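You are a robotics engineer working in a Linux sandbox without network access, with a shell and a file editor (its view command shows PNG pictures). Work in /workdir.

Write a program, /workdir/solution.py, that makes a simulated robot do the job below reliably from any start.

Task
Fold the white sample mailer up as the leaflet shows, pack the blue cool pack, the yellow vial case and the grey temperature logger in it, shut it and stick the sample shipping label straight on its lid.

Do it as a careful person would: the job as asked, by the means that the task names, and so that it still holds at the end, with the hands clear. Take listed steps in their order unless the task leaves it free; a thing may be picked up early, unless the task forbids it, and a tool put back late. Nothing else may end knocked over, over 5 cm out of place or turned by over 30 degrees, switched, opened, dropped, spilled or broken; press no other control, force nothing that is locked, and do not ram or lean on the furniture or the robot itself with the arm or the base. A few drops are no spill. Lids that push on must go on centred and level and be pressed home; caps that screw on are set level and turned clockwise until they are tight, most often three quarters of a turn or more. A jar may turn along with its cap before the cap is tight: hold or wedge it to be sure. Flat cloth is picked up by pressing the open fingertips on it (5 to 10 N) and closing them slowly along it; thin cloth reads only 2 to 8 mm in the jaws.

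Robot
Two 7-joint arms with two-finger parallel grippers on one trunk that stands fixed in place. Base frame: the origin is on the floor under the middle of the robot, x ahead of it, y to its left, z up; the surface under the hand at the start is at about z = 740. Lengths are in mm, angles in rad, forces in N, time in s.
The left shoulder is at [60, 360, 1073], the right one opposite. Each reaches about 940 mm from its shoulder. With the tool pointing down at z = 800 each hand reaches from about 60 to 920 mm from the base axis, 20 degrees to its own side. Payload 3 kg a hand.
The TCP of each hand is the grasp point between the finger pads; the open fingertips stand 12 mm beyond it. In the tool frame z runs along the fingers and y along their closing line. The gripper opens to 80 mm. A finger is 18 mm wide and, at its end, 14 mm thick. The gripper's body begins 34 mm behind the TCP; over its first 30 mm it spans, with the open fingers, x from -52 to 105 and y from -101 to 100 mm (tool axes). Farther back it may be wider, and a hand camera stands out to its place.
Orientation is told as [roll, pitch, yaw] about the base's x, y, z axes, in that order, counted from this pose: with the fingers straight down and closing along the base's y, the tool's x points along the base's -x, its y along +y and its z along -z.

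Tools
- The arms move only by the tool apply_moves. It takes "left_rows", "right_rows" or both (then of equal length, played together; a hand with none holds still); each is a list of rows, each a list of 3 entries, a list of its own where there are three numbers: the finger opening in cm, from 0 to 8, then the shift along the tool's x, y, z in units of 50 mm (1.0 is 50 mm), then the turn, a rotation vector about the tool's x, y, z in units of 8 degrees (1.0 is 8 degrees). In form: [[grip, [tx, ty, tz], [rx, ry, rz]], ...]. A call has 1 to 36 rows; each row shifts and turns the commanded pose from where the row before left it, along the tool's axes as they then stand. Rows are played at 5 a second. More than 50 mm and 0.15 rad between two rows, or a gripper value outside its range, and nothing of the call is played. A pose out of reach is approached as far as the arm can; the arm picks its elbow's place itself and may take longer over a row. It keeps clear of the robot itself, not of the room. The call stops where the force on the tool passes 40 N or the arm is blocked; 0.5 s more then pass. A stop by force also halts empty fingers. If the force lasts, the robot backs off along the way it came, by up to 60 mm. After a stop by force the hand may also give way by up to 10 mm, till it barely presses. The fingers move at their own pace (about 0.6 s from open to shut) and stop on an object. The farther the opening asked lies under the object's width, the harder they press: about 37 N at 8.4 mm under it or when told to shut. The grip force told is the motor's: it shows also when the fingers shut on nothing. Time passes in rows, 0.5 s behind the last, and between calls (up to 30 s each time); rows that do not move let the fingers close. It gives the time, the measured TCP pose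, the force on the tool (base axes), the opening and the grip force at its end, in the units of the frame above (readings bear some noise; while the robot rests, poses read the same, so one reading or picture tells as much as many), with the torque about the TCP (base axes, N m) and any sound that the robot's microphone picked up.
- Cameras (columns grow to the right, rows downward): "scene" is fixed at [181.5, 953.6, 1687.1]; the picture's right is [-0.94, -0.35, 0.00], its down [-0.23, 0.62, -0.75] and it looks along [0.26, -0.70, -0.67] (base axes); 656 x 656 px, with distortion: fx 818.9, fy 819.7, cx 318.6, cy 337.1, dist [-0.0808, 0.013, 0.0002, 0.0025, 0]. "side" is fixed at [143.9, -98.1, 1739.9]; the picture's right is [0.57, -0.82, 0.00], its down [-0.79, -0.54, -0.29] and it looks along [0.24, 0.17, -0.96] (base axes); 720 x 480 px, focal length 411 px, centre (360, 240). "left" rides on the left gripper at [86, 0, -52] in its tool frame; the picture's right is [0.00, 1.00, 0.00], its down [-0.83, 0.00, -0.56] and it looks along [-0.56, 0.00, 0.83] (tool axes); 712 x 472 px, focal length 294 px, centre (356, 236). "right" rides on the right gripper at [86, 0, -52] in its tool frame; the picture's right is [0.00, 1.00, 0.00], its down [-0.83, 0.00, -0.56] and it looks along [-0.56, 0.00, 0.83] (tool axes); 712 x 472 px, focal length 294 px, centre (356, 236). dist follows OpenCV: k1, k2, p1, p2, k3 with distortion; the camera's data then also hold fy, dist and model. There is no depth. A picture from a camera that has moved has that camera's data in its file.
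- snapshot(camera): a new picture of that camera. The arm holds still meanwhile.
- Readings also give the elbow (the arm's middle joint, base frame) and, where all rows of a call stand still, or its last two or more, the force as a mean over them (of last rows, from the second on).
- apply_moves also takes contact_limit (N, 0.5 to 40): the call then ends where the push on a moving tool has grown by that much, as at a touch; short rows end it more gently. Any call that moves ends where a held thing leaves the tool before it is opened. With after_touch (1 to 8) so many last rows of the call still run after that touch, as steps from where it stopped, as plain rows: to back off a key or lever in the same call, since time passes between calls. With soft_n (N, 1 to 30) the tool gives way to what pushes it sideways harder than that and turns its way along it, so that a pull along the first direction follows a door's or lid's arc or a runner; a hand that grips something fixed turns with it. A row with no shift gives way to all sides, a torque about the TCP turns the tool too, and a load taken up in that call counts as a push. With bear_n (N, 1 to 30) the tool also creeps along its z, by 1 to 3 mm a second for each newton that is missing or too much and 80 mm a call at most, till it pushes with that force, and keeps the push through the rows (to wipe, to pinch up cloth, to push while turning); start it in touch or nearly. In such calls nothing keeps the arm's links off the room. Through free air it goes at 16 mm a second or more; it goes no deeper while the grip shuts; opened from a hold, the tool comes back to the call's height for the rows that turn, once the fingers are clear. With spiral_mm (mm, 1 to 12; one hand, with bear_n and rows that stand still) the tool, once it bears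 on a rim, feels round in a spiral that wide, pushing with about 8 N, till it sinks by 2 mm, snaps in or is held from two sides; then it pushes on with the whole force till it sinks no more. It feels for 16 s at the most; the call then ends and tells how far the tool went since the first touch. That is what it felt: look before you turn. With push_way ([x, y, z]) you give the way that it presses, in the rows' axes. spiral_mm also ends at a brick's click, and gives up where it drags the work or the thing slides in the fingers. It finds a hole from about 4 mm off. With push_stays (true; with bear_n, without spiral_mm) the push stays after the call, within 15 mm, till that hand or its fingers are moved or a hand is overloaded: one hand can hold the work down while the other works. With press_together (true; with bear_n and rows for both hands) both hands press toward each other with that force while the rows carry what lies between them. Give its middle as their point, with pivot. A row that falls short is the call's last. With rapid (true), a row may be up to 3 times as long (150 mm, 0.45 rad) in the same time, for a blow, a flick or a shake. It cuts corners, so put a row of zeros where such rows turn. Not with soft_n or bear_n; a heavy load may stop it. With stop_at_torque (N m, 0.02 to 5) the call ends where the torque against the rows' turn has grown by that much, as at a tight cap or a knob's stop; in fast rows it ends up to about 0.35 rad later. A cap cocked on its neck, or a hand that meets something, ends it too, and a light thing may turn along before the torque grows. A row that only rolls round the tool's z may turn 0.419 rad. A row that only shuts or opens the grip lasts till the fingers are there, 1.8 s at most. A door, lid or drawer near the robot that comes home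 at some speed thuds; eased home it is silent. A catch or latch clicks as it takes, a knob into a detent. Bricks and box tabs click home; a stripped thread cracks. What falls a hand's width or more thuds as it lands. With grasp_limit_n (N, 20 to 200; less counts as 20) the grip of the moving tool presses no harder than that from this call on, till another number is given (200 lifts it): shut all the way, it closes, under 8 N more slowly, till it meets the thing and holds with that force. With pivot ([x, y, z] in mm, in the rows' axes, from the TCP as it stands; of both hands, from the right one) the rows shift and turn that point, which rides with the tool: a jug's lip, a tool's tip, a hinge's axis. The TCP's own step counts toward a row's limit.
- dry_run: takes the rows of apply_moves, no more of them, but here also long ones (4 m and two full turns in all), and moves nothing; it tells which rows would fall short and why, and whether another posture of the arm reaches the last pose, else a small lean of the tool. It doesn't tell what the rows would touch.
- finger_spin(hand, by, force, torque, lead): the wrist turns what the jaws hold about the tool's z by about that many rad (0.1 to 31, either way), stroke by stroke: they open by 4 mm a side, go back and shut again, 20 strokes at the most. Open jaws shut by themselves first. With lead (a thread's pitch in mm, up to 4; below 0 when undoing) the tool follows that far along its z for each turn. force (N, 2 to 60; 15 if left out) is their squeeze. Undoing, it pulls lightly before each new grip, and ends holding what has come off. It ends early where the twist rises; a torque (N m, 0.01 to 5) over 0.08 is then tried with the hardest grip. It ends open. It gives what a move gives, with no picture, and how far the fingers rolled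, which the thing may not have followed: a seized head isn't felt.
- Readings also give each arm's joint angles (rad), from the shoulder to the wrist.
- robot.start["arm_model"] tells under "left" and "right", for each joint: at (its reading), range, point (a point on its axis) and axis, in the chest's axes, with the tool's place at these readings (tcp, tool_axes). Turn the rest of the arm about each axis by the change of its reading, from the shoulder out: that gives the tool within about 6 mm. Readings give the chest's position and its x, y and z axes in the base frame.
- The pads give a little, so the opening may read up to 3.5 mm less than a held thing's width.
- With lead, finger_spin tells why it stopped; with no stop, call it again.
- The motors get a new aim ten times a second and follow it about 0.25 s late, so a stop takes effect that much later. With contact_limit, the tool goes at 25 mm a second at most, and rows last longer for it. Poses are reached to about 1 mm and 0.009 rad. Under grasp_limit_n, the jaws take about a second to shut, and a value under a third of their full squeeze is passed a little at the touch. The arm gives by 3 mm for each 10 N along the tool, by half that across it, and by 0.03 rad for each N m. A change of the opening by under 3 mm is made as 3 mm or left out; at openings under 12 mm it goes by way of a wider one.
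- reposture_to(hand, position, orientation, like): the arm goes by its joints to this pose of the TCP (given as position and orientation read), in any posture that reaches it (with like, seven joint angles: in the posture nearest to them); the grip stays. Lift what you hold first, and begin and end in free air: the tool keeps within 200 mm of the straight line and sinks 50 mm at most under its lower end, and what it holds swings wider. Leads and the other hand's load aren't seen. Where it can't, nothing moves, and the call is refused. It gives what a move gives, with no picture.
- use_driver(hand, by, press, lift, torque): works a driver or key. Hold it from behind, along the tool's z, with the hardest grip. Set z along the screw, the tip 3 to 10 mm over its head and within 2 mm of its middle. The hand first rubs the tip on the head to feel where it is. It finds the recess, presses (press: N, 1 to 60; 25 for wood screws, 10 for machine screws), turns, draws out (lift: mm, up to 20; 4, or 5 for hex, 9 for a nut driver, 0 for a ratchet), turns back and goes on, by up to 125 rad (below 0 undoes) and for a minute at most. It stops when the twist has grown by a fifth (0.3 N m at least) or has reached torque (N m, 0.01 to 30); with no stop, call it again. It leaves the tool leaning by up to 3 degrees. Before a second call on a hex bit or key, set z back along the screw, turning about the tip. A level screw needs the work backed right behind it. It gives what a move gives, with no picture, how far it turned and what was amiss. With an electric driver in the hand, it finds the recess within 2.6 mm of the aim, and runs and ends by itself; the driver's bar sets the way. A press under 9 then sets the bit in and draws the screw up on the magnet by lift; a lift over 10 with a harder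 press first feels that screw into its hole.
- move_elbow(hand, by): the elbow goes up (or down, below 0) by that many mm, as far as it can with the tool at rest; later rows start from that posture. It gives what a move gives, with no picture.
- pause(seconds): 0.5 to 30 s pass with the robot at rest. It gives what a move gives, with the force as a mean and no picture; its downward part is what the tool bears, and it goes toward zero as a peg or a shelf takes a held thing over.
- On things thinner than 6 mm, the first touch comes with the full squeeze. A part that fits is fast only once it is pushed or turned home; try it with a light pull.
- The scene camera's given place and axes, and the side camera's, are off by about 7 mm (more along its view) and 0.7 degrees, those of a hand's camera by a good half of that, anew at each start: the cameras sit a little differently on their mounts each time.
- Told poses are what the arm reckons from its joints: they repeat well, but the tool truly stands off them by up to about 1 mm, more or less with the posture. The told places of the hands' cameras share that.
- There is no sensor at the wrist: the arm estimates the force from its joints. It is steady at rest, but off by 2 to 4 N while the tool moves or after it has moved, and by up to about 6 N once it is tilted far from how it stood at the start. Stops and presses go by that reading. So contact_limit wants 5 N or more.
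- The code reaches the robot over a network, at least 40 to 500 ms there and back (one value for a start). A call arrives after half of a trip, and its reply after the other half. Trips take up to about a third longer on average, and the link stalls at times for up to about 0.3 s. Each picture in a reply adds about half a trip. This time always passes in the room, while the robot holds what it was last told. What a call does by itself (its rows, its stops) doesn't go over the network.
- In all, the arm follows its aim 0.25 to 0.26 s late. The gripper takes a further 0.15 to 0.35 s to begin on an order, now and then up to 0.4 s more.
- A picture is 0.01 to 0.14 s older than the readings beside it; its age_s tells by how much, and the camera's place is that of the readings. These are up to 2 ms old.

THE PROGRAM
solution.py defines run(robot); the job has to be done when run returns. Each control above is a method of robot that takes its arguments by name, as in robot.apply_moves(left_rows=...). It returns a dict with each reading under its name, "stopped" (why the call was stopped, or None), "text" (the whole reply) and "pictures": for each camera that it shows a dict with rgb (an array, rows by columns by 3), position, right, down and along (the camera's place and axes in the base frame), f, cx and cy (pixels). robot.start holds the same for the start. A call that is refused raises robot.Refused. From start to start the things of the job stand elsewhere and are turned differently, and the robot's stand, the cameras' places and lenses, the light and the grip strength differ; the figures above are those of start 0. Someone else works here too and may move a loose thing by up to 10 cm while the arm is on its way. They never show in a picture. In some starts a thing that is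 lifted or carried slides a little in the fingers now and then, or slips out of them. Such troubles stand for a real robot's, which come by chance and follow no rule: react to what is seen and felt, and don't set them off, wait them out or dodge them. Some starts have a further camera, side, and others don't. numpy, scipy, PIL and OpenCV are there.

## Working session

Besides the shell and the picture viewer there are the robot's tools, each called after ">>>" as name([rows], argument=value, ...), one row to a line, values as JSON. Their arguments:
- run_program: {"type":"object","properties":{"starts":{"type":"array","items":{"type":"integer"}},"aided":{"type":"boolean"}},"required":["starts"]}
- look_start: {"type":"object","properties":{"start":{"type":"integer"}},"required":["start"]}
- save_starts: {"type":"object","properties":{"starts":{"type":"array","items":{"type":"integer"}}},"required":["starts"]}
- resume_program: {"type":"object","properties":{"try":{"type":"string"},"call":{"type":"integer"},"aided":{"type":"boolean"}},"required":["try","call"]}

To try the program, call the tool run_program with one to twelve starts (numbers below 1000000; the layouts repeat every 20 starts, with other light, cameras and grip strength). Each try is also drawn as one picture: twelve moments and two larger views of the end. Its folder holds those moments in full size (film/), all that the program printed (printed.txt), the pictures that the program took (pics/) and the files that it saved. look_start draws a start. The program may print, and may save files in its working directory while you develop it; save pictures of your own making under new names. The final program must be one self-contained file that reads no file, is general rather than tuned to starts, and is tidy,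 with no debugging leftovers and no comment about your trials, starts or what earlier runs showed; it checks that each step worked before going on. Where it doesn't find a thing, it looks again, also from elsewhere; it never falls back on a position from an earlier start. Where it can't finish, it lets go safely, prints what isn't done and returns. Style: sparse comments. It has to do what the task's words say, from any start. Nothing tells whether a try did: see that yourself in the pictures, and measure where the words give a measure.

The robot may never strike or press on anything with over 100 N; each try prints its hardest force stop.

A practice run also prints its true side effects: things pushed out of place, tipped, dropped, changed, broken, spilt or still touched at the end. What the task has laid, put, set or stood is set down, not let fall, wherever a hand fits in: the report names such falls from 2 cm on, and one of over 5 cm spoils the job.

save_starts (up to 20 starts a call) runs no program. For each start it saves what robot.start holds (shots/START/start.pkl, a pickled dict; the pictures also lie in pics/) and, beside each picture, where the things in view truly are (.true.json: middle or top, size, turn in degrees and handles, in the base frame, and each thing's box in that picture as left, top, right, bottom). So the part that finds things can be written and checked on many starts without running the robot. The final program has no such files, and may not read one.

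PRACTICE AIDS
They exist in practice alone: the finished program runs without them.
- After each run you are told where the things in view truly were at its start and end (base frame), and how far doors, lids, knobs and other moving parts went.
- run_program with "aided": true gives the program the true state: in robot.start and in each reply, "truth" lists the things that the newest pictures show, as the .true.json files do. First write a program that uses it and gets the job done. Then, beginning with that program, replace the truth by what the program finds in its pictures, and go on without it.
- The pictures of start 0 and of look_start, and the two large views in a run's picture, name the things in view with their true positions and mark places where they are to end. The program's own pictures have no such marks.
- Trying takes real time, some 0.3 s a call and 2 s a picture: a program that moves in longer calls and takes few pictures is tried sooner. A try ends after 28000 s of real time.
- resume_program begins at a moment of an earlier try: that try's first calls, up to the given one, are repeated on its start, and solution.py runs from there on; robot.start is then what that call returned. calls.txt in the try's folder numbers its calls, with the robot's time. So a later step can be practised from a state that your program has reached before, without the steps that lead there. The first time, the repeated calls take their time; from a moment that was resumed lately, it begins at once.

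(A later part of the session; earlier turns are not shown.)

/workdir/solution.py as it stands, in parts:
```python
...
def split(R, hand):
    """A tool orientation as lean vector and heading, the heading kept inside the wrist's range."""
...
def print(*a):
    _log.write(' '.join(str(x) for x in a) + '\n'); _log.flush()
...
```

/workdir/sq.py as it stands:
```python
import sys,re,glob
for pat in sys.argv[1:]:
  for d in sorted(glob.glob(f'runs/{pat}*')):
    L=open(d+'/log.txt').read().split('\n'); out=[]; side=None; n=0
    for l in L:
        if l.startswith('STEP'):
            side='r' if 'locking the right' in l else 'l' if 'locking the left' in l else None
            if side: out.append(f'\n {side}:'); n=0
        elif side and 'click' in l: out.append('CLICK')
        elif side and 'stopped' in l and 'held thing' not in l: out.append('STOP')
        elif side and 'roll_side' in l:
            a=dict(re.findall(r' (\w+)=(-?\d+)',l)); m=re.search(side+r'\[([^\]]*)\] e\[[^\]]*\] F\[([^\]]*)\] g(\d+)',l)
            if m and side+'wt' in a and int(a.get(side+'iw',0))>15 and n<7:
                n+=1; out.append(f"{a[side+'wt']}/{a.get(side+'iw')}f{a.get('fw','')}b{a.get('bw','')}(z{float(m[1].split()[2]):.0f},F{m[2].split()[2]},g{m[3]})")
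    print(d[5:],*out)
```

```bash
cd /workdir && cat src/fold.py
```

```text
FRONT_RAISED, TRUNK, PINCHED = 35, 144, 1.2
EAR_REST = {'back': 74, 'front': 80}


def hold_down(cell, hand, place, R, grip, newtons):
    cell.go({hand: [foot((*place, z), R, grip) for z in (70, 9)]}, 120)
    cell.go({hand: foot((*place, 1), R, grip)}, 10)
    cell.holder = hand
    cell.press(hand, newtons)


def wall_top(hand, out, z, grip, skew=0):
    """Fingers lying from the side over the top of that side's wall or ears."""
    return at((SIDE[hand] * (EAR_U + out), 0, z), sided(hand, 180 + skew, 80, skew), grip, x=-9)


class Pinch:
    """One hand's hold on the front wall."""

    def __init__(self, cell, hand, u=58, lean=27, newtons=25):
        self.cell, self.hand, self.rest = cell, hand, cell.box['front']
        cell.holder = hand
        self.grasp = vec(SIDE[hand] * u, -HINGE_V, 48), sided(hand, 0, lean, 0), 0
        around = self.pose(self.rest, 40)
        cell.fly(hand, moved(around, 0, -10, 90), around)
        cell.glance(hand)
        cell.go({hand: [raised(around, 35), around]}, 100)
        cell.go({hand: self.pose(self.rest)}, wait=3, grasp_limit_n=newtons)
        if cell.opening(hand) < PINCHED:
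            raise Trouble('the fingers missed the front wall')

    def pose(self, wall, grip=0):
        return gripping(turned(self.grasp, vec(0, -HINGE_V, CARD), X, 90 - wall), grip)

    def bring(self, path, *pace):
        self.cell.bring(self.hand, path, PINCHED, *pace)

    def steady(self):
        self.cell.go({self.hand: [self.grasp, raised(self.grasp, -4)]}, 10, 15)

    def release(self):
        around = self.pose(self.rest, 30)
        self.cell.go({self.hand: self.pose(self.rest)}, 20, 15)
        self.cell.go({self.hand: around}, wait=3)
        self.cell.go({self.hand: [raised(around, 32), moved(around, 0, -10, 100)]})
        self.cell.holder = None


def aside(hand, heading=0):
    return at((SIDE[hand] * 280, -20, 210), sided(hand, heading), 80)


def fold_front(cell):
    """Scoops up the front wall, which hangs over the bench's edge, with the fingers as flat as the trunk allows."""
    def under(v, z):
        return at((44, v, z), tool(90, 15, -90), 0, x=9)

    def pushing(a):
        rim = vec(44, -HINGE_V - 57 * cos(a) - CARD * sin(a), CARD + 57 * sin(a) - CARD * cos(a))
        lean = min(np.interp(a, (75, 139), (42, 46)), np.degrees(np.arcsin(min(1, (cell.origin[0] + rim[1] - TRUNK) / 222))))
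        slope, depth = max(a, 90 - lean), np.interp(a, (90, 139), (22, 14))
        return at(rim + depth * vec(0, cos(slope), -sin(slope)), tool(90, lean, -90), 0, x=9)

    cell.go({'right': at((120, -50, 170), tool(90), 0), 'left': at((-170, 30, 170), tool(90), 0)})
    cell.glance('left')
    cell.go({'right': [at((60, -110, 70), tool(90), 0), under(-121, 30)]}, 100)
    if cell.box['front'] < FRONT_RAISED:
        cell.go({'right': [under(-121, 10), under(-116, -14), under(-112, -27), raised(pushing(0), -8)]}, 100)
        hold_down(cell, 'left', (0, -24), tool(90, 24, 90), 0, 17)
        cell.go({'right': [pushing(a) for a in (*span(0, 66, 11), 45, 25)]}, 25)
        cell.ease('left')
    else:
        cell.go({'right': moved(pushing(25), 0, -12, 0)}, 100)
    hold_down(cell, 'left', (0, 10), tool(90, 22, 90), 0, 18)
    cell.go({'right': [pushing(a) for a in span(25, 139, 12)]}, 25)
    cell.dwell(9)
    cell.go({'right': [pushing(a) for a in (115, 95, 65)]}, 60)
    cell.ease('left')
    cell.go({'left': [moved(cell.pose('left'), 0, 20, 50), at((-150, 30, 170), tool(90), 0)]})
    cell.go({'right': moved(pushing(65), 20, -5, 55)}, 100)


def hold_flat(cell):
    """Holds the right side panel down, which also rocks a tilted mailer back onto its base."""
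    cell.go({'right': foot((168, 0, 130), tool(0, 24, 0), 76)})
    hold_down(cell, 'right', (168, 0), tool(0, 24, 0), 76, 17)


def lift_back(cell):
    """Breaks the back crease by lifting the base while the back wall is held flat."""
    R, place = tool(90, 23, 108), (-100, 97)
    cell.go({'left': [at((-170, 60, 170), tool(90), 0), foot((*place, 70), R, 0)]})
    pinch = Pinch(cell, 'right', 66)
    hold_down(cell, 'left', place, R, 0, 16)

    def swung(*angles):
        return [moved(pinch.pose(pinch.rest + 0.7 * a), 0, 113 * (1 - cos(a)), 113 * sin(a)) for a in angles]

    try:
        pinch.bring(swung(10, 20, 30, 40, 50, 60, 70, 78, 86), 50)
        cell.dwell(9)
        pinch.bring(swung(72, 60, 46), 50)
        held = cell.pose('left')
        cell.go({'left': [raised(held, 27), moved(held, -60, 10, 87), moved(held, -190, -20, 157)]}, 100)
        cell.holder = 'right'
        pinch.bring(swung(34, 22, 10, 0), 50)
    except Trouble:
        cell.retreat()
        cell.travel({h: aside(h) for h in HANDS}, 220)
        hold_flat(cell)
        raise
    pinch.release()


def fold_back(cell):
    lean, u, start = 72, 101, cell.box['back'] - 5

    def pushing(a, out=0):
        r = np.interp(a, (35, 90), (132, 118))
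        point = vec(-u - out, HINGE_V + r * cos(a), CARD + r * sin(a))
        return against(point, vec(0, sin(a), -cos(a)), tool(0, lean, 180), overlap=(131 - u) / sin(lean))

    cell.go({'left': at((-260, 60, 220), tool(-90), 0), 'right': foot((168, 0, 130), tool(0, 24, 0), 76)})
    cell.glance('right')
    hold_flat(cell)
    cell.go({'left': [raised(pushing(start, 50), 110), pushing(start, 35), pushing(start)]}, 150)
    cell.go({'left': [pushing(a) for a in span(start, 142, 14)[1:]]}, 50)
    cell.dwell(9)
    cell.go({'left': [pushing(a) for a in (120, 100, 80)] + [pushing(80, 50)]}, 80)
    cell.go({'left': at((-250, 20, 200), tool(-90), 40)})
    cell.ease('right')


def carry(cell, goal):
    """Draws the mailer over the bench by its front wall."""
    cell.go({'left': aside('left')})
    pinch = Pinch(cell, 'right', 23, 5) if len(cell.packed) == len(ITEMS) else Pinch(cell, 'right')
    cell.go({'right': raised(pinch.pose(pinch.rest), 2)}, 10)
    cell.frame(*goal)
    cell.box.update(zip(PLACE, goal))
    pinch.bring([raised(pinch.pose(pinch.rest), 2)], 60, 15)
    pinch.release()


def fold_ears(cell, hand):
    s = SIDE[hand]

    def back(a):
        turn, grip = np.clip(a, 0, 90), np.interp(a, (-15, 15), (56, 80))
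        R = sided(hand, -turn, np.interp(a, (35, 90), (25, 12)), -turn + np.interp(a, (60, 105), (0, 40)))
        point = vec(s * EAR_U, HINGE_V + 4, np.interp(a, (40, 90), (16, 28))) + np.interp(a, (40, 90), (44, 38)) * vec(s * cos(a), -sin(a), 0)
        return against(point, vec(s * sin(a), cos(a), 0), R, grip, finger=-vec(s * sin(turn), cos(turn), 0))

    def front(a):
        point = vec(s * (EAR_U + 37 * cos(a)), 37 * sin(a) - HINGE_V, 28)
        return against(point, vec(s * sin(a), -cos(a), 0), sided(hand, 0, 15, 0), 80, finger=Y)

    cell.go({hand: aside(hand)})
    pinch = Pinch(cell, OTHER[hand])
    pinch.steady()
    if cell.box[hand + ' back ear'] <= EAR_REST['back']:
        cell.go({hand: [moved(back(-15), s * 40, 0, 110), moved(back(-15), s * 35, 0, 0), back(-15)]}, 120)
        cell.stroke({hand: [back(a) for a in range(0, 151, 15)]}, 40)
        cell.dwell(9)
        cell.go({hand: [back(a) for a in (130, 110, 90)] + [raised(back(80), 10), moved(back(80), s * 5, -30, 60)]}, 60)
    if cell.box[hand + ' front ear'] <= EAR_REST['front']:
        cell.go({hand: [raised(front(-15), 70), front(-15)]}, 120)
        cell.stroke({hand: [front(a) for a in (*range(0, 136, 15), 145)]}, 40)
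        cell.dwell(9)
        cell.go({hand: [front(a) for a in (125, 105, 85, 65)] + [raised(front(65), 110)]}, 80)
    cell.go({hand: aside(hand)})
    pinch.release()


def crease_side(cell, hand):
    """Breaks a side's crease by tipping the mailer over it, so that a finger gets under that wall."""
    s, holder = SIDE[hand], OTHER[hand]
    cell.go({hand: at((s * 380, -20, 260), tool(-90), 80)})
    pinch = Pinch(cell, holder, newtons=36)

    def tipped(*angles):
        shifts = np.interp(angles, (0, 4, 16, 63), (0, 3, 56, 50))
        return [turned(pinch.grasp, vec(s * HINGE_U, 0, CARD), s * Y, a, (-s * shift, 0, min(a, 2))) for a, shift in zip(angles, shifts)]

    pinch.bring(tipped(0, 4, 16, 28, 40, 52, 63), 60, 25)
    cell.dwell(4)
    pinch.bring(tipped(45, 30, 16, 4, 0), 60, 25)
    pinch.release()


class EarHold:
    """One hand's press on its side's ears; drawing these together stands the front and back walls upright."""

    def __init__(self, cell, hand):
        self.cell, self.hand = cell, hand
        self.off = 33 * (cos(cell.box['back']) - cos(cell.box['front']))
        cell.go({hand: [wall_top(hand, 90, 150, 80), wall_top(hand, 15, 80, 80, -6)]})
        cell.sync(hand)
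        cell.go({hand: [self.pose(70, 80), self.pose(56, 80)]}, 20)
        cell.holder = hand
        self.draw(76, 58)

    def pose(self, z, gap):
        return moved(wall_top(self.hand, -9, z, gap, -6), 0, self.off * np.clip((gap - 44) / 36, 0, 1), 0)

    def draw(self, *gaps):
        self.cell.go({self.hand: [self.pose(np.interp(gap, (44, 76), (50, 55)), gap) for gap in span(*gaps, 3.6)]}, 6)

    def tighten(self):
        self.draw(54.5, 44)
        if self.cell.local(self.cell.measured(self.hand)[0])[2] > 65.3:
            self.cell.go({self.hand: self.pose(50, 38)}, wait=3)
        self.cell.bear(self.hand, 14)

    def release(self):
        self.cell.ease(self.hand)
        self.cell.go({self.hand: wall_top(self.hand, 90, 150, 44)})


def roll_side(cell, hand):
    """Raises a side wall, rolls it over the ears and squeezes it till its tabs click into the base."""
    s, holder, R = SIDE[hand], OTHER[hand], tool(-90)

    def raising(a, out=0, grip=14):
        """The fingers start nearly shut, to stay clear of what lies around, and lean so that the edge slides up them."""
        lean = np.interp(a, (17, 24, 55, 90), (18, 25, 25, 0))
        u, z = HINGE_U + 123 * cos(a) + 8.5 * cos(lean) - 12 * sin(lean) + out, 123 * sin(a) - 8.5 * sin(lean) - 12 * cos(lean)
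        return at((s * u, -8, z), sided(hand, -90, lean, 0), grip, y=-(grip / 2 + 7) * np.sign(R[0, 1]) * s)

    def rolling(a):
        root = vec(s * (HINGE_U - 6.9 * sin(a / 2)), -8, 59.5 + 6.9 * cos(a / 2))
        return against(root + 40 * vec(-s * sin(a), 0, cos(a)), vec(s * cos(a), 0, sin(a)), R, 80, finger=-s * X)

    def astride(gap, z, grip=None):
        return vec(s * (96.5 - gap / 2), -8, z), R, gap if grip is None else grip

    def squeeze():
        """The palm flattens the wall's top, the jaws shut with the tabs clear of the base, then ease for the push down."""
        for pose in astride(36, 17), astride(36, 32), astride(24, 32), astride(10, 34, 0):
            cell.attempt({hand: pose}, 8, wait=4, grasp_limit_n=200)
        for z in 26, 20, 17, 14:
            cell.attempt({hand: astride(10, z, 0)}, 8, wait=4, grasp_limit_n=20)

    cell.go({hand: aside(hand, -90)})
    if holder in cell.locked:
        hold = Pinch(cell, holder)
        hold.steady()
    else:
        hold = EarHold(cell, holder)
    first = min(cell.box[hand + ' wall'], 50) - 2
    cell.go({hand: moved(raising(first, 12), s * 20, 0, 90)}, wait=2)
    cell.sync(hand)
    cell.go({hand: raising(first, 12)})
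    cell.go({hand: [raising(a) for a in span(first, 90, 8)]}, 50)
    cell.go({hand: [raising(90, 2, grip) for grip in span(14, 80, 7)]}, 20)
    if holder not in cell.locked:
        hold.tighten()  # not sooner, or the lid's wing is in the wall's way
    cell.go({hand: [rolling(a) for a in (*range(0, 136, 15), 145)]}, 40)
    (u, _, z), before = cell.pose(hand)[0], cell.clicks
    cell.go({hand: [(vec(u + s * (gap / 2 - 40), -8, z), R, gap) for gap in span(80, 136.5 - s * u, 5)]}, 12)
    for _ in range(3):
        squeeze()
        if cell.clicks > before:
            cell.locked.add(hand)
            break
    cell.go({hand: astride(10, 32, 30)}, 15, wait=3)
    cell.attempt({hand: astride(10, 19, 30)}, 10, wait=2)
    cell.go({hand: [astride(10, 99, 30), aside(hand, -90)]})
    hold.release()
```

```bash
cd /workdir && cat src/pack.py src/lid.py
```

```text
AHEAD = 14
SLOTS = {'cool pack': (-1, -16, 6), 'vial case': (1, 24, 2), 'logger': (0, 2, 0)}


class Grasp(NamedTuple):
    cost: float
    gap: float
    hand: str
    pose: tuple
    width: float


def backed(pose, by):
    return pose[0] - by * pose[1][:, 2], pose[1], pose[2]


def strain(hand, pose, place):
    """How far an arm is from being at ease in a pose that is told in a thing's frame."""
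    x, y, _ = placed(backed(pose, 210)[0], place)
    distance, heading = np.hypot(x - 60, y + 360 * SIDE[hand]), place[2] + split(pose[1], hand)[3]
    return (max(0, distance - 700) + 4 * max(0, distance - 775, 335 - distance)
            + max(0, abs(wrap(heading - 180 - 30 * SIDE[hand])) - 60) + 0.2 * max(0, SIDE[hand] * y))


def grasps(name, place, blocks, plain):
    """The ways to take an item that keep clear of the blocks, best first; the plain ones suit packing."""
    length, width, _ = np.ptp(ITEMS[name].ranges, axis=1)
    ways = [(heading, 0, AHEAD, width) for heading in (0, 180)]
    if not plain:
        for lean in (0, 14, 25, -15, -30, -42):
            ways += [(heading, lean, ahead, width) for heading in (0, 180) for ahead in (AHEAD, 0)]
            ways += [(heading, lean, 0, length) for heading in (90, 270) if length < 73]
    found = []
    for heading, lean, ahead, across in ways:
        pose = foot((ahead * cos(heading), ahead * sin(heading), 7 - abs(lean) / 10), tool(heading, lean, heading), min(80, across + 24))
        gap = min(hand_room(backed(pose, by), place, blocks) for by in (0, 45))
        cost = 6 * max(0, 20 - gap) + abs(lean) + 40 * (across > width)
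        found += [Grasp(cost + strain(hand, pose, place), gap, hand, pose, across) for hand in HANDS if gap > 4]
    return sorted(found, key=lambda grasp: grasp.cost)


def descent(pose):
    return [raised(backed(pose, 100), 120), backed(pose, 100), pose]


def take(cell, name, grasp):
    """Looks at an item from close by and grips it."""
    hand, pose, before = grasp.hand, grasp.pose, cell.places.pop(name)
    cell.travel({hand: descent(pose)[0]}, 240)
    if not cell.reaches(hand, descent(pose)):
        cell.fly(hand, *descent(pose))
    cell.go({hand: gripping(descent(pose)[1], 80)})
    cell.sync(hand)
    worth, now = locate(ITEMS[name], before, [cell.snap(hand)], (15, 15), (-8, 0, 8), 5)
    if worth < 0.6 or np.hypot(now['x'] - before['x'], now['y'] - before['y']) > 12:
        raise Trouble(f'the {name} is not where it was')
    cell.frame(*spot(now))
    cell.go({hand: backed(pose, 35)}, 120)
    cell.go({hand: pose}, 25, contact_limit=12)
    cell.go({hand: gripping(pose, 0)}, wait=4, grasp_limit_n=25)
    if abs(cell.opening(hand) + 1 - grasp.width) > 5:
        raise Trouble(f'the fingers missed the {name}')


def bring(cell, grasp, path, speed):
    cell.bring(grasp.hand, path, grasp.width - 8, speed)


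def gets_at(cell, name, grasp, *onward):
    """Takes the other hand away and tells whether this one reaches the item; the work frame is then the item's."""
    other = OTHER[grasp.hand]
    cell.frame(*spot(cell.box)[:2], -90)
    cell.travel({other: at((SIDE[other] * 330, -40, 260), sided(other, -90), 80)}, 240)
    cell.frame(*spot(cell.places[name]))
    return cell.reaches(grasp.hand, [lifted(cell.pose(grasp.hand), 240), *descent(grasp.pose), *onward])


def around(cell, name):
    """What a hand that goes for an item has to keep clear of."""
    return fixtures(cell) + loose(cell, name) + [block(spot(cell.box), *ranges) for ranges in OPEN_BOX if cell.locked]


def suits(cell, name, place, area, margin, ease):
    """Whether an item at this place is out of the way, and can later be taken for packing."""
    others = fixtures(cell) + loose(cell, name) + [block(cell.home, *STANDING)]
    return room(placed(cloud(ITEMS[name].ranges), place), area) > margin and any(
        grasp.gap > margin and strain(grasp.hand, grasp.pose, place) < ease for grasp in grasps(name, place, others, True))


def set_aside(cell, name, area):
    """Moves an item to the nearest spot that suits it."""
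    x, y, yaw = spot(cell.places[name])
    blocks, shape = around(cell, name), cloud(ITEMS[name].ranges)
    spots = [(a, b, yaw) for a in np.arange(cell.edge + 65, cell.edge + 400, 20) for b in np.arange(-480, 521, 20)]
    spots.sort(key=lambda p: np.hypot(p[0] - x, p[1] - y) + 2 * max(0, abs(p[1]) - 420))
    good = (p for p in spots if room(placed(shape, p), blocks) > 24 and suits(cell, name, p, area, 20, 40))
    for goal in islice(good, 12):
        for grasp in grasps(name, (x, y, yaw), blocks, False)[:8]:
            cell.frame(x, y, yaw)
            there = moved(grasp.pose, *cell.local((*goal[:2], TABLE)))
            if hand_room(grasp.pose, goal, blocks) < 10 or strain(grasp.hand, grasp.pose, goal) > 150:
                continue
            if not gets_at(cell, name, grasp, raised(there, 80), there):
                continue
            between = [(x + (goal[0] - x) * t, y + (goal[1] - y) * t, yaw) for t in span(0, 1, 0.1)]
            low = all(min(hand_room(raised(grasp.pose, 26), p, blocks), room(placed(shape + 26 * Z, p), blocks)) > 4 for p in between)
            take(cell, name, grasp)
            there, lift = moved(grasp.pose, *cell.local((*goal[:2], TABLE))), 28 if low else 85
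            bring(cell, grasp, [raised(grasp.pose, lift), raised(there, lift), raised(there, 8)], 100)
            cell.places[name] = dict(x=goal[0], y=goal[1], yaw=cell.yaw)
            cell.attempt({grasp.hand: gripping(there, 0)}, 20, contact_limit=12)
            cell.go({grasp.hand: gripping(cell.pose(grasp.hand), grasp.pose[2])}, wait=3)
            cell.go({grasp.hand: [backed(there, 45), raised(backed(there, 45), 170)]})
            return
    raise GiveUp(f'there is no way to move the {name}')


def in_the_way(cell):
    area = work_area(cell)
    return [name for name, place in cell.places.items() if not suits(cell, name, spot(place), area, 7, 80)]


def clear_bench(cell):
    def effort(name):
        return min((g.cost for g in grasps(name, spot(cell.places[name]), around(cell, name), False)), default=np.inf)

    set_aside(cell, min(in_the_way(cell), key=effort), work_area(cell))


def packing_grasp(cell, name):
    """A grasp that suits packing; to get one the box is drawn away from an item beside it, or the item is moved."""
    for _ in range(3):
        for grasp in grasps(name, spot(cell.places[name]), around(cell, name), True):
            if gets_at(cell, name, grasp):
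                return grasp
        item = vec(*spot(cell.places[name])[:2])
        away = spot(cell.box)[:2] - item
        if np.linalg.norm(away) < 205:
            cell.frame(*spot(cell.box))
            carry(cell, (*np.maximum(item + 220 * unit(away), (cell.start[0], -np.inf)), -90))
            cell.look()
        else:
            set_aside(cell, name, [block(spot(cell.box), *STANDING)])
    raise GiveUp(f'there is no way to grip the {name}')


def pack(cell, name):
    """Lays an item across the floor; those at the sides go in tilted, so that the hand clears the walls."""
    side, u, nudge = SLOTS[name]
    grasp = packing_grasp(cell, name)
    hand, width = grasp.hand, grasp.width + 1.5
    take(cell, name, grasp)
    bring(cell, grasp, [raised(grasp.pose, 86)], 80)
    cell.frame(*spot(cell.box))
    if side:
        edge = vec(u, 0, 4.5)
        down = turned(at(edge + (side * width / 2, -AHEAD, 7), tool(-90), 0), edge, -side * Y, 19)
    else:
        down = at((u, -AHEAD, 22.5), tool(-90), 0)
    over = moved(down, -side * 10, -10, 92 - down[0][2] + TIP)
    (across, v, z), R, _ = cell.pose(hand)
    wide = np.sign(across) * max(abs(across), 265) if v > -40 else across
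    bring(cell, grasp, [(vec(wide, v, z), R, 0), (vec(wide, -35, z), tool(-90), 0), (over[0] - 10 * Y, tool(-90), 0), over], 120)
    bring(cell, grasp, [moved(down, -side * 6, 0, 15)], 60)
    cell.attempt({hand: down}, 20, contact_limit=12)
    cell.go({hand: gripping(cell.pose(hand), width + 7)}, wait=3)
    if nudge:
        cell.go({hand: [gripping(cell.pose(hand), gap) for gap in span(width + 4, width - 2 * nudge, 3)]}, wait=2)
        cell.go({hand: gripping(cell.pose(hand), width + 7)}, wait=3)
    cell.go({hand: gripping(over, width + 7)}, 60)
    cell.go({hand: at((SIDE[hand] * 60, -70, 200), tool(-90), 80)})


LID_HINGE = vec(0, HINGE_V, 59.5)


def astride_lid(hand, gap, grip=None):
    """Fingers from the side, the rear one flat behind the upright lid."""
    return at((SIDE[hand] * 56, HINGE_V + 2.5 - gap / 2, 104), sided(hand, 180, 78, 0), gap if grip is None else grip)


def bend_wing(cell, hand):
    """Sweeps a wing in against the lid and leaves the fingers astride both. Returns the other hand's pinch."""
    s, R = SIDE[hand], astride_lid(hand, 80)[1]

    def pushing(a):
        point = vec(s * 82, HINGE_V, 104) + np.interp(a, (45, 110), (36, 32)) * vec(s * cos(a), -sin(a), 0)
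        return against(point, vec(s * sin(a), cos(a), 0), R, 80, finger=-Y)

    cell.go({hand: aside(hand, -90)})
    pinch = Pinch(cell, OTHER[hand], 23, 5)
    pinch.steady()
    cell.go({hand: moved(pushing(-25), s * 45, 0, 130)})
    cell.sync(hand)
    cell.go({hand: [moved(pushing(-25), s * 40, 0, 0), pushing(-25)]}, 150)
    cell.go({hand: [pushing(a) for a in (-10, *range(0, 136, 15), 145)]}, 40)
    gap = HINGE_V + 42.5 - cell.pose(hand)[0][1]
    cell.go({hand: [moved(astride_lid(hand, k), 0, k - gap, 0) for k in span(80, gap, 8)]}, 25)
    return pinch


def leave_wing(cell, hand):
    pose = moved(astride_lid(hand, 70), 0, 4, 0)
    cell.go({hand: pose}, 35)
    cell.go({hand: [moved(pose, SIDE[hand] * 50, 0, 0), moved(pose, SIDE[hand] * 120, 0, 30)]}, 60)


def fold_right_wing(cell):
    pinch = bend_wing(cell, 'right')
    cell.go({'right': astride_lid('right', 14)}, 10)
    cell.dwell(8)
    leave_wing(cell, 'right')
    pinch.release()


def fold_left_wing_and_tuck(cell):
    """The left hand folds its wing, and holds the lid by it while the right hand folds the tuck flap."""
    def pushing(a):
        return against(vec(30, HINGE_V - 35 * sin(a), 169.5 + 35 * cos(a)), vec(0, cos(a), sin(a)), tool(0, 18, 0), 80, finger=-Y)

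    bend_wing(cell, 'left').release()
    cell.go({'right': [moved(pushing(-20), 60, -120, 60), raised(pushing(-20), 50), pushing(-20), pushing(-5)]})
    cell.attempt({'left': astride_lid('left', 7, 0)}, 15, wait=1, grasp_limit_n=25)
    cell.go({'right': [pushing(a) for a in (15, 30, 45, 60, 75, 90, 105, 115)]}, 50)
    cell.go({'left': astride_lid('left', 20), 'right': [raised(pushing(115), 25), raised(pushing(115), 90)]}, 80)
    leave_wing(cell, 'left')
    cell.go({'right': at((150, -60, 260), tool(0), 80)})


def shut_lid(cell):
    """Tips the lid forward, squeezes its flap under it to pass behind the front wall, and presses it home."""
    def axes(a):
        return vec(0, -sin(a), cos(a)), vec(0, cos(a), sin(a))

    def pushing(a, gap, r, lean=0):
        (up, out), R = axes(a), tool(0, lean, -90)
        return at(LID_HINGE + r * up + CARD * out, R, gap, y=np.sign(R[1, 1]) * gap / 2)

    def tucking(a, tuck, reach, lean=25):
        (up, out), (down, ahead), R = axes(a), axes(a + tuck), tool(0, lean, -90)
        front = 110 * up + reach * down + CARD * ahead
        gap = (CARD - front @ out) / (axes(lean)[1] @ out)
        return at(LID_HINGE + front, R, gap, y=-np.sign(R[1, 1]) * gap / 2)

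    start = cell.box['lid'] + cell.box['back'] - 90
    cell.go({'left': [wall_top('left', 90, 150, 60), wall_top('left', 0, 72, 60)], 'right': at((150, -60, 260), tool(0), 80)})
    cell.go({'left': wall_top('left', 0, 60, 60)}, 12)
    cell.bear('left', 16)
    cell.go({'right': raised(pushing(start - 8, 80, 97), 80)})
    cell.sync('right')
    cell.go({'right': pushing(start - 8, 80, 97)}, 100)
    cell.go({'right': [pushing(a, 80, 97) for a in span(start, 56, 12)]}, 40)
    cell.go({'right': [pushing(56, gap, 97) for gap in (70, 60, 50, 44)]}, 25)
    for stage in ((56, 65, 34, 0), (56, 80, 34, 8), (56, 95, 34, 16), (57, 116, 34), (62, 117, 33), (67, 113, 31), (72, 105, 27)):
        cell.attempt({'right': tucking(*stage)}, 20)
    cell.attempt({'right': pushing(73, 70, 85, 25)}, 30)
    for stage in ((78, 70, 88, 16), (84, 70, 90, 10), (90, 70, 92, 10), (92, 70, 94, 10)):
        cell.attempt({'right': pushing(*stage)}, 15)
    cell.attempt({'right': raised(pushing(90, 70, 96, 10), -7)}, 10)
    cell.dwell(9)
    cell.ease('right', 30)
    cell.ease('left')
    cell.go({'left': wall_top('left', 90, 150, 60), 'right': raised(cell.pose('right'), 100)}, 100)
```

```bash
cd /workdir && cat src/label.py src/job.py src/dev.py; cat mk.sh
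```

```text
LABEL_U, LID_TOP, LID_SLOPE = 20, 59.5, 2.5
SLANT, SAG, HANGING = tool(0, 58, -90), rot(X, -37), vec(0, 32.4, -24)


def label_pose(u, v, z, grip=0):
    return at((u, v, z), SLANT, grip)


def printed_on(place, u, z, views):
    """Whether the label's print shows at both ends of the place where it should lie."""
    ends = [grid(np.arange(u - 28, u + 28), np.arange(v - 12, v + 12), z) for v in (-23, 26)]
    return any(min(view.ink(placed(end, place)) for end in ends) > 0.07 for view in views)


def peel_label(cell):
    """Pinches the label's free end and draws it off the feeder, if it is still there."""
    def peeling(v, z, grip=0):
        return at((0, v, z), tool(0, 44, -90), grip)

    cell.travel({'left': aside('left', -90)}, 200)
    cell.frame(*spot(cell.feeder))
    cell.travel({'right': at((0, -20, 190), tool(-90), 80)}, 200)
    cell.sync('right')
    view = cell.snap('right')
    cell.feeder = locate(FEEDER, cell.feeder, [view], (105, 105), range(-30, 31, 6))[1]
    cell.frame(*spot(cell.feeder))
    if printed_on(spot(cell.feeder), 0, 75, [view]):
        cell.fly('right', peeling(-50, 102, 32), peeling(-23, 76), peeling(-55, 115))
        cell.sync('right')
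        cell.go({'right': peeling(-23, 76, 32)}, 40)
        cell.attempt({'right': peeling(-24, 77, 15)}, wait=2)
        cell.laden = 'right'
        cell.attempt({'right': peeling(-28, 84)}, wait=4, grasp_limit_n=25)
        for v, z in ((-40, 92), (-55, 115), (-55, 160)):
            cell.attempt({'right': peeling(v, z)}, 40)


def inspect_label(cell):
    """Shows the label to the left camera; gives a function that corrects a pose for how it hangs in the fingers."""
    shown = label_pose(160, -22, 135)
    cell.frame(*spot(cell.box))
    cell.fly('right', shown, label_pose(LABEL_U, -25, 100))
    cell.go({'left': [at((0, 40, 260), tool(120), 80), at((160, 40, 250), tool(90), 80)]})
    views, plane = [cell.snap('left')], (placed(shown[0] + HANGING, spot(cell.box)), cell.axes @ SAG)
    found = [refine(LABEL, dict(x=x, y=y, yaw=yaw, plane=plane), views, PLACE) for x in (0, -8, 8) for y in (0, -8, 8) for yaw in (0, -10, 10)]
    best = max(found, key=lambda state: merit(LABEL, state, views))
    if merit(LABEL, best, views) < 0.5:
        raise Trouble('the label is not in the hand')
    off = SAG @ vec(best['x'], best['y'], 0)
    return lambda pose: turned(pose, pose[0] + HANGING + off, SAG[:, 2], -best['yaw'], -off)


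def lay_label(cell):
    """Lays the label's far end on the lid and pins it there, so that the glue lets go of the finger."""
    def laying(v, z, grip=0):
        return corrected(label_pose(LABEL_U, v, LID_TOP + z, grip))

    def pinning(u, v, z):
        return foot((LABEL_U + u, v, LID_TOP + z), tool(-30, 55, 150), 0)

    peel_label(cell)
    corrected = inspect_label(cell)
    cell.go({'left': [at((-120, 20, 250), tool(180), 0), pinning(-170, 20, 90)]}, 150)
    cell.glance('left')
    cell.go({'right': laying(-22, 80)}, 120, wait=3)
    cell.go({'right': [laying(*p) for p in ((-19, 46), (-20, 39), (-23, 29), (-25, 21), (-26, 16))]}, 30)
    cell.go({'left': pinning(-50, 25, 20)}, 100)
    for v in (25, 13):
        if cell.pushes:
            cell.ease('left', 16)
        cell.go({'left': pinning(0, v, 11)}, 60)
        cell.go({'left': pinning(0, v, 1)}, 12)
        cell.bear('left', 12)
    cell.go({'right': laying(-26, 19, 12)}, wait=3)
    cell.attempt({'right': [laying(v, z, 12) for v, z in ((-32, 20), (-42, 20), (-62, 23))]}, 12)
    cell.ease('left')
    cell.go({'left': pinning(-90, 20, 70)}, 100)
    if printed_on(spot(cell.box), LABEL_U, LID_TOP, [cell.snap('left')]):
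        cell.laden = None
    cell.go({'right': [laying(-70, 60), at((200, -40, 200), tool(0), 0)]}, 100)


def press_label(cell):
    """Dabs the label down from its far end to its near one, along the middle and then along both sides."""
    def dab(v, z):
        return at((LABEL_U, v, LID_TOP + v * sin(LID_SLOPE) + z), tool(-90, LID_SLOPE, -90), grip)

    cell.travel({'left': aside('left', -90)}, 200)
    for grip in (0, 38):
        cell.go({'right': dab(32, 15)}, 120, wait=3)
        for v in span(32, -32, 10):
            cell.go({'right': [dab(v, 4), dab(v, -5)]}, 15, wait=2)
            cell.go({'right': dab(v, 4)}, 30)
    cell.pressed = spot(cell.box)


class Step(NamedTuple):
    name: str
    act: Callable
    done: Callable
    needs: tuple = ()
    creases: dict = None
    tries: int = 4


def near(cell, place, mm, degrees):
    x, y, yaw = spot(cell.box)
    return np.hypot(x - place[0], y - place[1]) < mm and abs(wrap(yaw - place[2])) < degrees


def past(**angles):
    return lambda cell: all(cell.box[name.replace('_', ' ')] > angle for name, angle in angles.items())


def survey(cell):
    cell.survey()
    choose_places(cell)


def job():
    """The steps in the leaflet's order. What a step needs is made sure of before each try, its creases are measured after."""
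    def at_place(which, mm=15, degrees=6):
        return Step('moving the mailer', lambda cell: carry(cell, getattr(cell, which)), lambda cell: near(cell, getattr(cell, which), mm, degrees), (), {})

    def ears(hand):
        rests = {f'{hand} {end} ear': angle for end, angle in EAR_REST.items()}
        return Step(f'folding the {hand} ears', partial(fold_ears, hand=hand), past(**rests), (at_home,), {'front': 77, 'back': 73, **dict.fromkeys(rests, 86)})

    found = Step('finding the items', Cell.find_items, lambda cell: len({*cell.places, *cell.packed}) == len(ITEMS))
    cleared = Step('clearing the bench', clear_bench, lambda cell: len(cell.places) == len(ITEMS) and not in_the_way(cell), (found,), None, 9)
    seen = Step('looking at the blank', Cell.look, lambda cell: cell.looking)
    laid = Step('placing the blank', slide_blank, lambda cell: cell.box['front'] > FRONT_RAISED or near(cell, cell.start, 4, 2), (cleared, seen), {}, 6)
    at_start, at_home = at_place('start'), at_place('home')
    yield Step('surveying the bench', survey, lambda cell: cell.home is not None)
    yield cleared
    yield Step('folding the front wall', fold_front, past(front=65), (seen, laid), {'front': 78})
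    yield Step('creasing the back wall', lift_back, past(back=22), (at_start,), {'front': 77, 'back': 39})
    yield Step('folding the back wall', fold_back, past(back=58), (at_start,), {'back': 76, 'lid': 0})
    yield from map(ears, HANDS)
    for hand in HANDS[::-1]:
        wall = f'{hand} wall'
        yield Step(f'creasing the {wall}', partial(crease_side, hand=hand), past(**{wall: 19}), (ears(hand), at_home),
                   {wall: 28, f'{hand} back ear': 84, f'{hand} front ear': 86})
        yield Step(f'locking the {wall}', partial(roll_side, hand=hand), lambda cell, hand=hand: hand in cell.locked, (at_home,),
                   dict.fromkeys(('front', 'back', wall, f'{hand} top', f'{hand} inner'), 90))
    for name in ITEMS:
        yield Step(f'packing the {name}', partial(pack, name=name), lambda cell, name=name: name in cell.packed, (at_home, found), {})
    yield Step('folding the right wing', fold_right_wing, past(right_wing=85), (at_home,), {'lid': 0, 'right wing': 97})
    yield Step('folding the left wing and the tuck flap', fold_left_wing_and_tuck, past(left_wing=85, tuck=40), (at_place('home', 25, 10),),
               {'lid': 0, 'left wing': 97, 'tuck': 52})
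    yield Step('shutting the lid', shut_lid, past(lid=86, tuck=74), (), {'lid': 91, 'tuck': 88})
    yield Step('laying the label on the lid', lay_label, lambda cell: cell.labelled, (), {'lid': 91})
    yield Step('pressing the label down', press_label, lambda cell: cell.labelled and cell.pressed and near(cell, cell.pressed, 8, 5), (), {'lid': 91})


def tried(cell, name, act):
    try:
        act(cell)
        return True
    except Trouble as why:
        print(f'{name}: {why}')
        cell.retreat()
        return False


def achieve(cell, step):
    for _ in range(step.tries):
        if step.done(cell):
            return
        for need in step.needs:
            achieve(cell, need)
        if step.done(cell):
            return
        tried(cell, step.name, step.act)
        if step.creases is not None and not any(tried(cell, 'looking', lambda cell: cell.look(step.creases)) for _ in range(3)):
            raise GiveUp('the hands get no view of the mailer')
    if not step.done(cell):
        raise GiveUp(f'{step.name} failed {step.tries} times')


def run(robot):
    cell, steps = Cell(robot), list(job())
    try:
        while steps:
            achieve(cell, steps[0])
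            steps.pop(0)
        print('The mailer is folded, packed, shut and labelled.')
    except (GiveUp, Trouble, robot.Refused) as why:
        cell.retreat()
        print(f'Stopped, since {why}. Not done:', ', '.join(step.name for step in steps))


# ---- development only ----
import sys as _sys, time as _time, pickle as _pickle, traceback as _tb
np.set_printoptions(precision=1, suppress=True, linewidth=200)
_log = open('log.txt', 'w'); _sf = open('states.pkl', 'wb'); RESUME = None; STOP = None; _print = print
def print(*a):
    _log.write(' '.join(str(x) for x in a) + '\n'); _log.flush()
TN = {'front': 'front wall', 'back': 'back wall', 'lid': 'lid', 'tuck': 'tuck flap'}
for _h in HANDS:
    TN.update({f'{_h} {a}': f'{_h} {b}' for a, b in (('front ear', 'front ear'), ('back ear', 'back ear'), ('wall', 'outer wall'), ('top', 'wall top'), ('inner', 'inner wall'), ('wing', 'lid wing'))})
IN = {'cool pack': 'blue cool pack', 'vial case': 'yellow vial case', 'logger': 'grey temperature logger', 'label': 'sample shipping label'}
KEEP = 'aim grip pushes origin axes yaw mount box places locked packed edge leaflet feeder start home labelled laden pressed clicks trails holder'.split()
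def _stack():
    f = _sys._getframe(); o = []
    while f: o.append((f.f_code.co_name, f.f_lineno)); f = f.f_back
    return [x for x in o if x[0] not in ('_stack', 'squeeze', 'swing', 'repose', 'stroke', '_fine', '_look', 'call', 'go', 'attempt', 'show', 'snap', '<listcomp>', 'travel', 'bring', '<dictcomp>', '<genexpr>')]
class Spy:
    def __init__(s, robot):
        s.r = robot; s.start = robot.start; s.Refused = robot.Refused; s.T = {}; s.n = 0; s.upd(s.start); s.last = s.start; s.step = 'survey'
    def upd(s, st):
        s.fresh = set()
        for t in st.get('truth', []):
            n = t['name'].replace('white sample mailer ', ''); s.T[n] = t; s.fresh.add(n)
    def __getattr__(s, name):
        def call(**kw):
            c = s.cell
            try: st = getattr(s.r, name)(**kw); s.n += 1
            except s.Refused as e: print('  refused', s.n, name, str(e)[:150], _stack()[1][0], _stack()[2][0]); s.n += 1; raise
            if name == 'dry_run':
                if 'short by' in st['text']: print('  dry', s.n, ' '.join(st['text'].split())[:150])
                return st
            s.upd(st)
            if 'clock' in st: s.last = st
            if name == 'snapshot':
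                _pickle.dump(dict(pic={k: {**v, 'rgb': cv2.imencode('.png', v['rgb'])[1]} for k, v in st['pictures'].items()}, truth=s.T, fresh=s.fresh, stack=[x[0] for x in _stack()], step=s.step, mount=c.mount, box=c.box, locked=c.locked, frame=(*c.origin[:2], c.yaw), read={k: v for k, v in s.last.items() if k.startswith(HANDS)}), open(f'shot{s.n:04d}.pkl', 'wb'))
                return st
            txt = [l for l in st['text'].split('\n') if l and not l.startswith(('clock', 'left_', 'right_', 'chest', 'left joints allow', 'right joints allow', 'stops so far'))]
            if txt: print('  !', s.n, ' / '.join(t.replace('(the readings are from after the stop); the commanded pose is now the measured one', '').replace('out of reach, approached as far as the arm can', 'OOR')[:200] for t in txt))
            if name == 'reposture_to': print('  fly', s.n, kw['hand'][0], ' '.join(f'{a:.1f}' for a in kw['like']), '->', ' '.join(f'{a:.1f}' for a in st[kw['hand'] + '_joint angles']), _stack()[1][0], _stack()[2][0]); return st
            show(c, [h for h in HANDS if h + '_rows' in kw])
            return st
        return call
def show(c, hands):
    s = c.robot; o = f"[{s.n} t={s.last['clock']:.0f} %s:%d]" % _stack()[0]
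    for h in HANDS:
        p, F = c.local(s.last[h + '_position']), c.axes.T @ s.last[h + '_force']
        if h in hands or np.linalg.norm(F) > 6:
            q = vec(*s.last[h + '_joint angles']); mg = np.minimum(q - (-2.86, -1.73, -2.86, .1, -2.86, -.58, -3.65), (2.86, 1.73, 2.86, 3.04, 2.86, 3.12, 2.08) - q)
            if mg.min() < 0.12: o += f" J{h[0]}{mg.argmin() + 1}:{mg.min():.2f}"
            o += f" {h[0]}{p} e{p - c.pose(h)[0]} F{F.round().astype(int)} g{s.last[h + '_opening']:.0f}"
    m = s.T.get('white sample mailer')
    if m: o += f" | box {c.local(m['centre'])} y{wrap(m['yaw'] - c.yaw):.1f} t{m['tilt']} "
    ab = lambda n: ''.join(w[0] for w in n.split()); t = s.T.get(IN['label'])
    if t and 'label' in s.step: o += f"LAB{c.local(t['centre'])} y{wrap(t['yaw'] - c.yaw):.0f} t{t['tilt']} z{vec(*t.get('foot_top_z', (0, 0))) - 740} "
    print(o + ' '.join(f"{ab(n)}={t['now']:.0f}" for n, t in sorted(s.T.items()) if 'now' in t and n in s.fresh and abs(t['now']) > 0.9))
def things(c, tag):
    T = c.robot.T
    if T: print('  #', tag, *[f"{n}: {c.local(T[t]['centre'])} y{wrap(T[t]['yaw'] - c.yaw):.0f} t{T[t]['tilt']}" for n, t in IN.items() if t in T])
FINE = ()
def _fine(c, paths, *a, **k):
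    if _stack()[0][0] in FINE and len(paths) == 1 and isinstance(next(iter(paths.values())), list):
        (h, ps), = paths.items()
        for p in ps:
            why = Arms.attempt(c, {h: p}, *a, **k)
            if why: return why
    else: return Arms.attempt(c, paths, *a, **k)
def keep(cell):
    spy = cell.robot; _pickle.dump(dict(k=spy.k, n=spy.n, T=spy.T, cell={a: getattr(cell, a) for a in KEEP}), _sf); _sf.flush()
def _fit(old, views, expected, reach, turn, fit=fit_mailer):
    w, b = fit(old, views, expected, reach, turn)
    if w < SURE or reach > 14: print(f'  fit reach {reach} worth {w:.2f}', vec(*spot(b)))
    _fit.w = w; return w, b
fit_mailer = _fit
def _look(c, expected=None, look=Cell.look):
    look(c, expected); T = c.robot.T; m = T.get('white sample mailer'); ab = lambda n: ''.join(w[0] for w in n.split())
    o = f"  = {_fit.w:.2f} {vec(*spot(c.box))} " + ' '.join(f'{ab(n)}={c.box[n]:.0f}' for n in expected or ())
    if m: o += f" err {c.local(m['centre'])[:2]} {wrap(m['yaw'] - c.yaw):.1f} " + ' '.join(f"{ab(n)}:{c.box[n]:.0f}/{T[t]['now']:.0f}" for n, t in TN.items() if t in c.robot.fresh and 'now' in T[t] and abs(c.box[n] - T[t]['now']) > 8)
    print(o, *c.packed); keep(c)
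Cell.look = _look
def _ink(v, g, ink=View.ink):
    r = ink(v, g); print(f'  ink {r:.2f}'); return r
View.ink = _ink
def run(robot):
    if FINE: Cell.attempt = _fine
    spy = Spy(robot); cell = spy.cell = Cell(spy); steps = list(job())
    try:
        if RESUME:
            state = _pickle.loads(RESUME)
            if isinstance(state, list): state = min(state, key=lambda s: sum(np.linalg.norm(s['cell']['aim'][h][0] - robot.start[h + '_position']) for h in HANDS))
            pass; cell.__dict__.update(state['cell']); spy.n = state['n']; spy.T = {**state['T'], **spy.T}; steps = steps[state['k'] + 1:]; cell.seen = cell.read
            spy.start = {**spy.start, **state['arm']}
            if 'reframe' in state: cell.frame(*spot(cell.box))
        for step in steps:
            k = [s.name for s in job()].index(step.name) - 1; spy.step = step.name
            if k == STOP: break
            spy.k = k; keep(cell)
            print(f'STEP {k} {step.name} call {spy.n}'); achieve(cell, step)
            if k < 0: print('SURVEY', cell.edge, vec(*spot(cell.box)), 'start', vec(*cell.start), 'home', vec(*cell.home), 'mount', *cell.mount.values())
            if 'pack' in step.name or 'label' in step.name or k == 0: things(cell, 'after')
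        print('DONE'); _print('DONE')
    except (Trouble, GiveUp) as e: print('GIVEUP', spy.step, e); _print('GIVEUP', spy.step, e); cell.retreat()
    except Exception: print(_tb.format_exc()); _print(_tb.format_exc()[-600:])
cd /workdir; cat src/{core,sight,fit,cell,plan,fold,pack,lid,label,job,dev}.py > solution.py; [ -n "$1" ] && echo "$1" >> solution.py; python3 -m py_compile solution.py
```

```bash
cd /workdir && cat > mkfinal.sh <<'E'
cd /workdir; cat src/{core,sight,fit,cell,plan,fold,pack,lid,label,job}.py > solution.py; python3 -m py_compile solution.py
python3 - <<'P'
import ast,re,collections
s=open('/workdir/solution.py').read(); t=ast.parse(s)
words=collections.Counter(re.findall(r'[A-Za-z_]\w*',s))
for n in ast.walk(t):
    names=[]
    if isinstance(n,(ast.FunctionDef,ast.ClassDef)): names=[n.name]
    elif isinstance(n,(ast.Import,ast.ImportFrom)): names=[a.asname or a.name for a in n.names]
    elif isinstance(n,ast.Name) and isinstance(n.ctx,ast.Store): names=[n.id]
    for x in names:
        if words[x]<2 and not x.startswith('_'): print('unused',x,n.lineno)
for f in ast.walk(t):
    if isinstance(f,ast.FunctionDef):
        loads={n.id for n in ast.walk(f) if isinstance(n,ast.Name) and isinstance(n.ctx,ast.Load)}
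        for n in ast.walk(f):
            if isinstance(n,ast.Name) and isinstance(n.ctx,ast.Store) and n.id not in loads and n.id!='_': print('local unused',f.name,n.id)
        for a in f.args.args:
            if a.arg not in loads and a.arg!='self': print('arg unused',f.name,a.arg)
print(len(s.split('\n')),'lines; longest',max(map(len,s.split('\n'))), 'triple blanks',s.count('\n\n\n\n'))
P
E
bash mkfinal.sh; python3 sq.py 106 | head -60
```

```text
unused product 3
1691 lines; longest 160 triple blanks 1
106_start149 
 r: 99/40fb(z47,F3,g80) 98/42fb(z46,F2,g32) 98/53fb(z27,F23,g36) 98/50fb(z32,F2,g36) 98/63fb(z33,F2,g23) 71/109fb(z35,F4,g9) 78/102fb(z34,F21,g9) CLICK 
 l: 99/43f90b(z46,F3,g80) 98/44f90b(z46,F1,g32) 98/54f90b(z26,F25,g36) 98/51f90b(z32,F-1,g36) 89/75f90b(z32,F-1,g21) 94/67f90b(z32,F-1,g24) 71/109f90b(z34,F3,g9) CLICK
106_start152 
 r: 99/41fb(z47,F3,g80) 98/43fb(z47,F2,g32) 98/53fb(z27,F22,g36) 98/50fb(z33,F-1,g36) 92/71fb(z35,F1,g21) 94/68fb(z32,F2,g24) 70/110fb(z33,F2,g9) CLICK 
 l: 98/38f90b(z47,F3,g80) 98/40f90b(z47,F3,g33) 98/53f90b(z26,F25,g36) 98/49f90b(z33,F-2,g36) 94/68f90b(z33,F0,g22) 88/74f90b(z33,F3,g22) 70/110f90b(z35,F4,g9) CLICK
106_start156 
 r: 99/41fb(z47,F2,g80) 98/42fb(z46,F1,g32) 98/53fb(z26,F21,g37) 98/49fb(z32,F0,g37) 98/61fb(z33,F0,g24) 98/61fb(z33,F1,g24) 70/110fb(z35,F0,g9) CLICK 
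 l: 98/40f90b(z46,F4,g80) 98/43f90b(z46,F5,g31) 98/52f90b(z27,F26,g36) 98/49f90b(z32,F1,g36) 92/71f90b(z33,F1,g21) 86/77f90b(z33,F4,g21) 70/110f90b(z34,F4,g9) CLICK
106_start159 
 r: 70/74fb(z46,F1,g80) 67/79fb(z45,F-1,g31) 92/58fb(z27,F25,g37) 90/61fb(z28,F1,g36) 87/61fb(z31,F-2,g36) 88/75fb(z32,F-1,g22) 75/105fb(z34,F-1,g9) CLICK 
 l: 99/42f90b(z47,F3,g80) 98/44f90b(z46,F1,g31) 98/54f90b(z26,F24,g37) 98/51f90b(z32,F-1,g37) 98/62f90b(z32,F-1,g24) 98/62f90b(z32,F-2,g24) 70/110f90b(z35,F1,g9) CLICK
106_start160 
 r: 68/74fb(z47,F2,g80) 65/79fb(z46,F1,g32) 79/72fb(z28,F24,g36) 77/72fb(z32,F-1,g36) 76/86fb(z32,F-2,g26) 69/111fb(z33,F-1,g9) 69/111fb(z33,F13,g9) STOP CLICK 
 l: 99/40f90b(z46,F1,g80) 98/42f90b(z46,F0,g32) 98/52f90b(z27,F24,g37) 99/48f90b(z32,F1,g37) 98/60f90b(z32,F-1,g25) 72/108f90b(z35,F0,g9) 74/106f90b(z34,F21,g9) CLICK
106_start162 
 r: 98/39fb(z46,F2,g80) 98/41fb(z46,F1,g32) 98/51fb(z26,F23,g36) 98/49fb(z32,F0,g36) 98/62fb(z32,F-1,g24) 98/62fb(z32,F-2,g24) 70/110fb(z34,F-1,g9) CLICK 
 l: 99/42f90b(z46,F4,g80) 98/42f90b(z46,F2,g32) 98/54f90b(z26,F26,g36) 98/50f90b(z32,F2,g36) 98/61f90b(z32,F2,g24) 69/111f90b(z34,F2,g9) 75/105f90b(z34,F20,g9) CLICK
106_start168 
 r: 99/42fb(z47,F2,g80) 98/43fb(z46,F1,g32) 98/54fb(z26,F23,g36) 98/51fb(z32,F1,g36) 98/62fb(z33,F-1,g23) 98/62fb(z33,F1,g23) 73/107fb(z35,F2,g9) CLICK 
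 l: 99/41f90b(z45,F3,g80) 98/43f90b(z45,F1,g32) 99/52f90b(z27,F28,g36) 98/50f90b(z31,F0,g36) 88/73f90b(z32,F0,g25) 94/66f90b(z32,F-1,g25) 70/110f90b(z34,F2,g9) CLICK
106_start170 
 r: 99/41fb(z46,F4,g80) 98/43fb(z45,F2,g32) 98/53fb(z27,F24,g36) 98/51fb(z32,F1,g36) 98/62fb(z32,F1,g24) 98/62fb(z32,F2,g24) 71/109fb(z34,F1,g9) CLICK 
 l: 99/42f90b(z45,F3,g80) 98/43f90b(z45,F3,g32) 98/53f90b(z26,F28,g36) 98/50f90b(z30,F0,g36) 98/63f90b(z31,F0,g24) 71/110f90b(z35,F5,g9) 78/102f90b(z34,F21,g10) CLICK
106_start173 
 r: 99/39fb(z46,F2,g80) 99/44fb(z46,F0,g30) 99/50fb(z27,F24,g37) 99/47fb(z32,F0,g37) 98/61fb(z32,F-1,g25) 85/80fb(z34,F1,g20) 72/108fb(z34,F-2,g9) CLICK 
 l: 99/41f90b(z46,F4,g80) 98/43f90b(z46,F3,g32) 98/53f90b(z26,F25,g36) 98/50f90b(z31,F0,g36) 98/61f90b(z32,F1,g25) 70/110f90b(z35,F3,g9) 78/102f90b(z34,F20,g10) CLICK
106_start175 
 r: 99/41fb(z46,F4,g80) 99/44fb(z45,F3,g32) 99/53fb(z26,F29,g36) 98/50fb(z30,F1,g36) 97/63fb(z31,F1,g24) 97/63fb(z32,F0,g24) 70/110fb(z34,F2,g9) CLICK 
 l: 99/42f90b(z46,F3,g80) 98/43f90b(z46,F1,g32) 98/54f90b(z26,F25,g36) 98/50f90b(z32,F0,g36) 98/61f90b(z32,F0,g24) 98/62f90b(z32,F-1,g24) 78/102f90b(z34,F2,g9) CLICK
106_start177 
 r: 99/44fb(z45,F3,g80) 98/44fb(z45,F3,g32) 99/53fb(z26,F24,g36) 98/51fb(z31,F-2,g36) 87/74fb(z32,F-3,g25) 88/73fb(z32,F-2,g24) 74/107fb(z34,F-3,g9) CLICK 
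 l: 99/40f90b(z46,F5,g80) 98/41f90b(z47,F3,g32) 98/53f90b(z27,F22,g36) 98/49f90b(z32,F0,g36) 98/61f90b(z32,F1,g24) 71/109f90b(z36,F3,g9) CLICK 80/100f90b(z34,F21,g9)
106_start179 
 r: 99/41fb(z47,F4,g80) 98/42fb(z46,F2,g32) 98/53fb(z26,F25,g36) 98/50fb(z32,F1,g36) 98/61fb(z33,F3,g24) 71/109fb(z35,F3,g9) CLICK 80/100fb(z34,F20,g10) 
 l: 99/43f90b(z45,F1,g80) 98/46f90b(z45,F2,g32) 98/54f90b(z26,F27,g36) 98/52f90b(z30,F0,g36) 98/62f90b(z31,F-2,g24) 70/110f90b(z33,F2,g9) 78/103f90b(z32,F17,g10) CLICK
```

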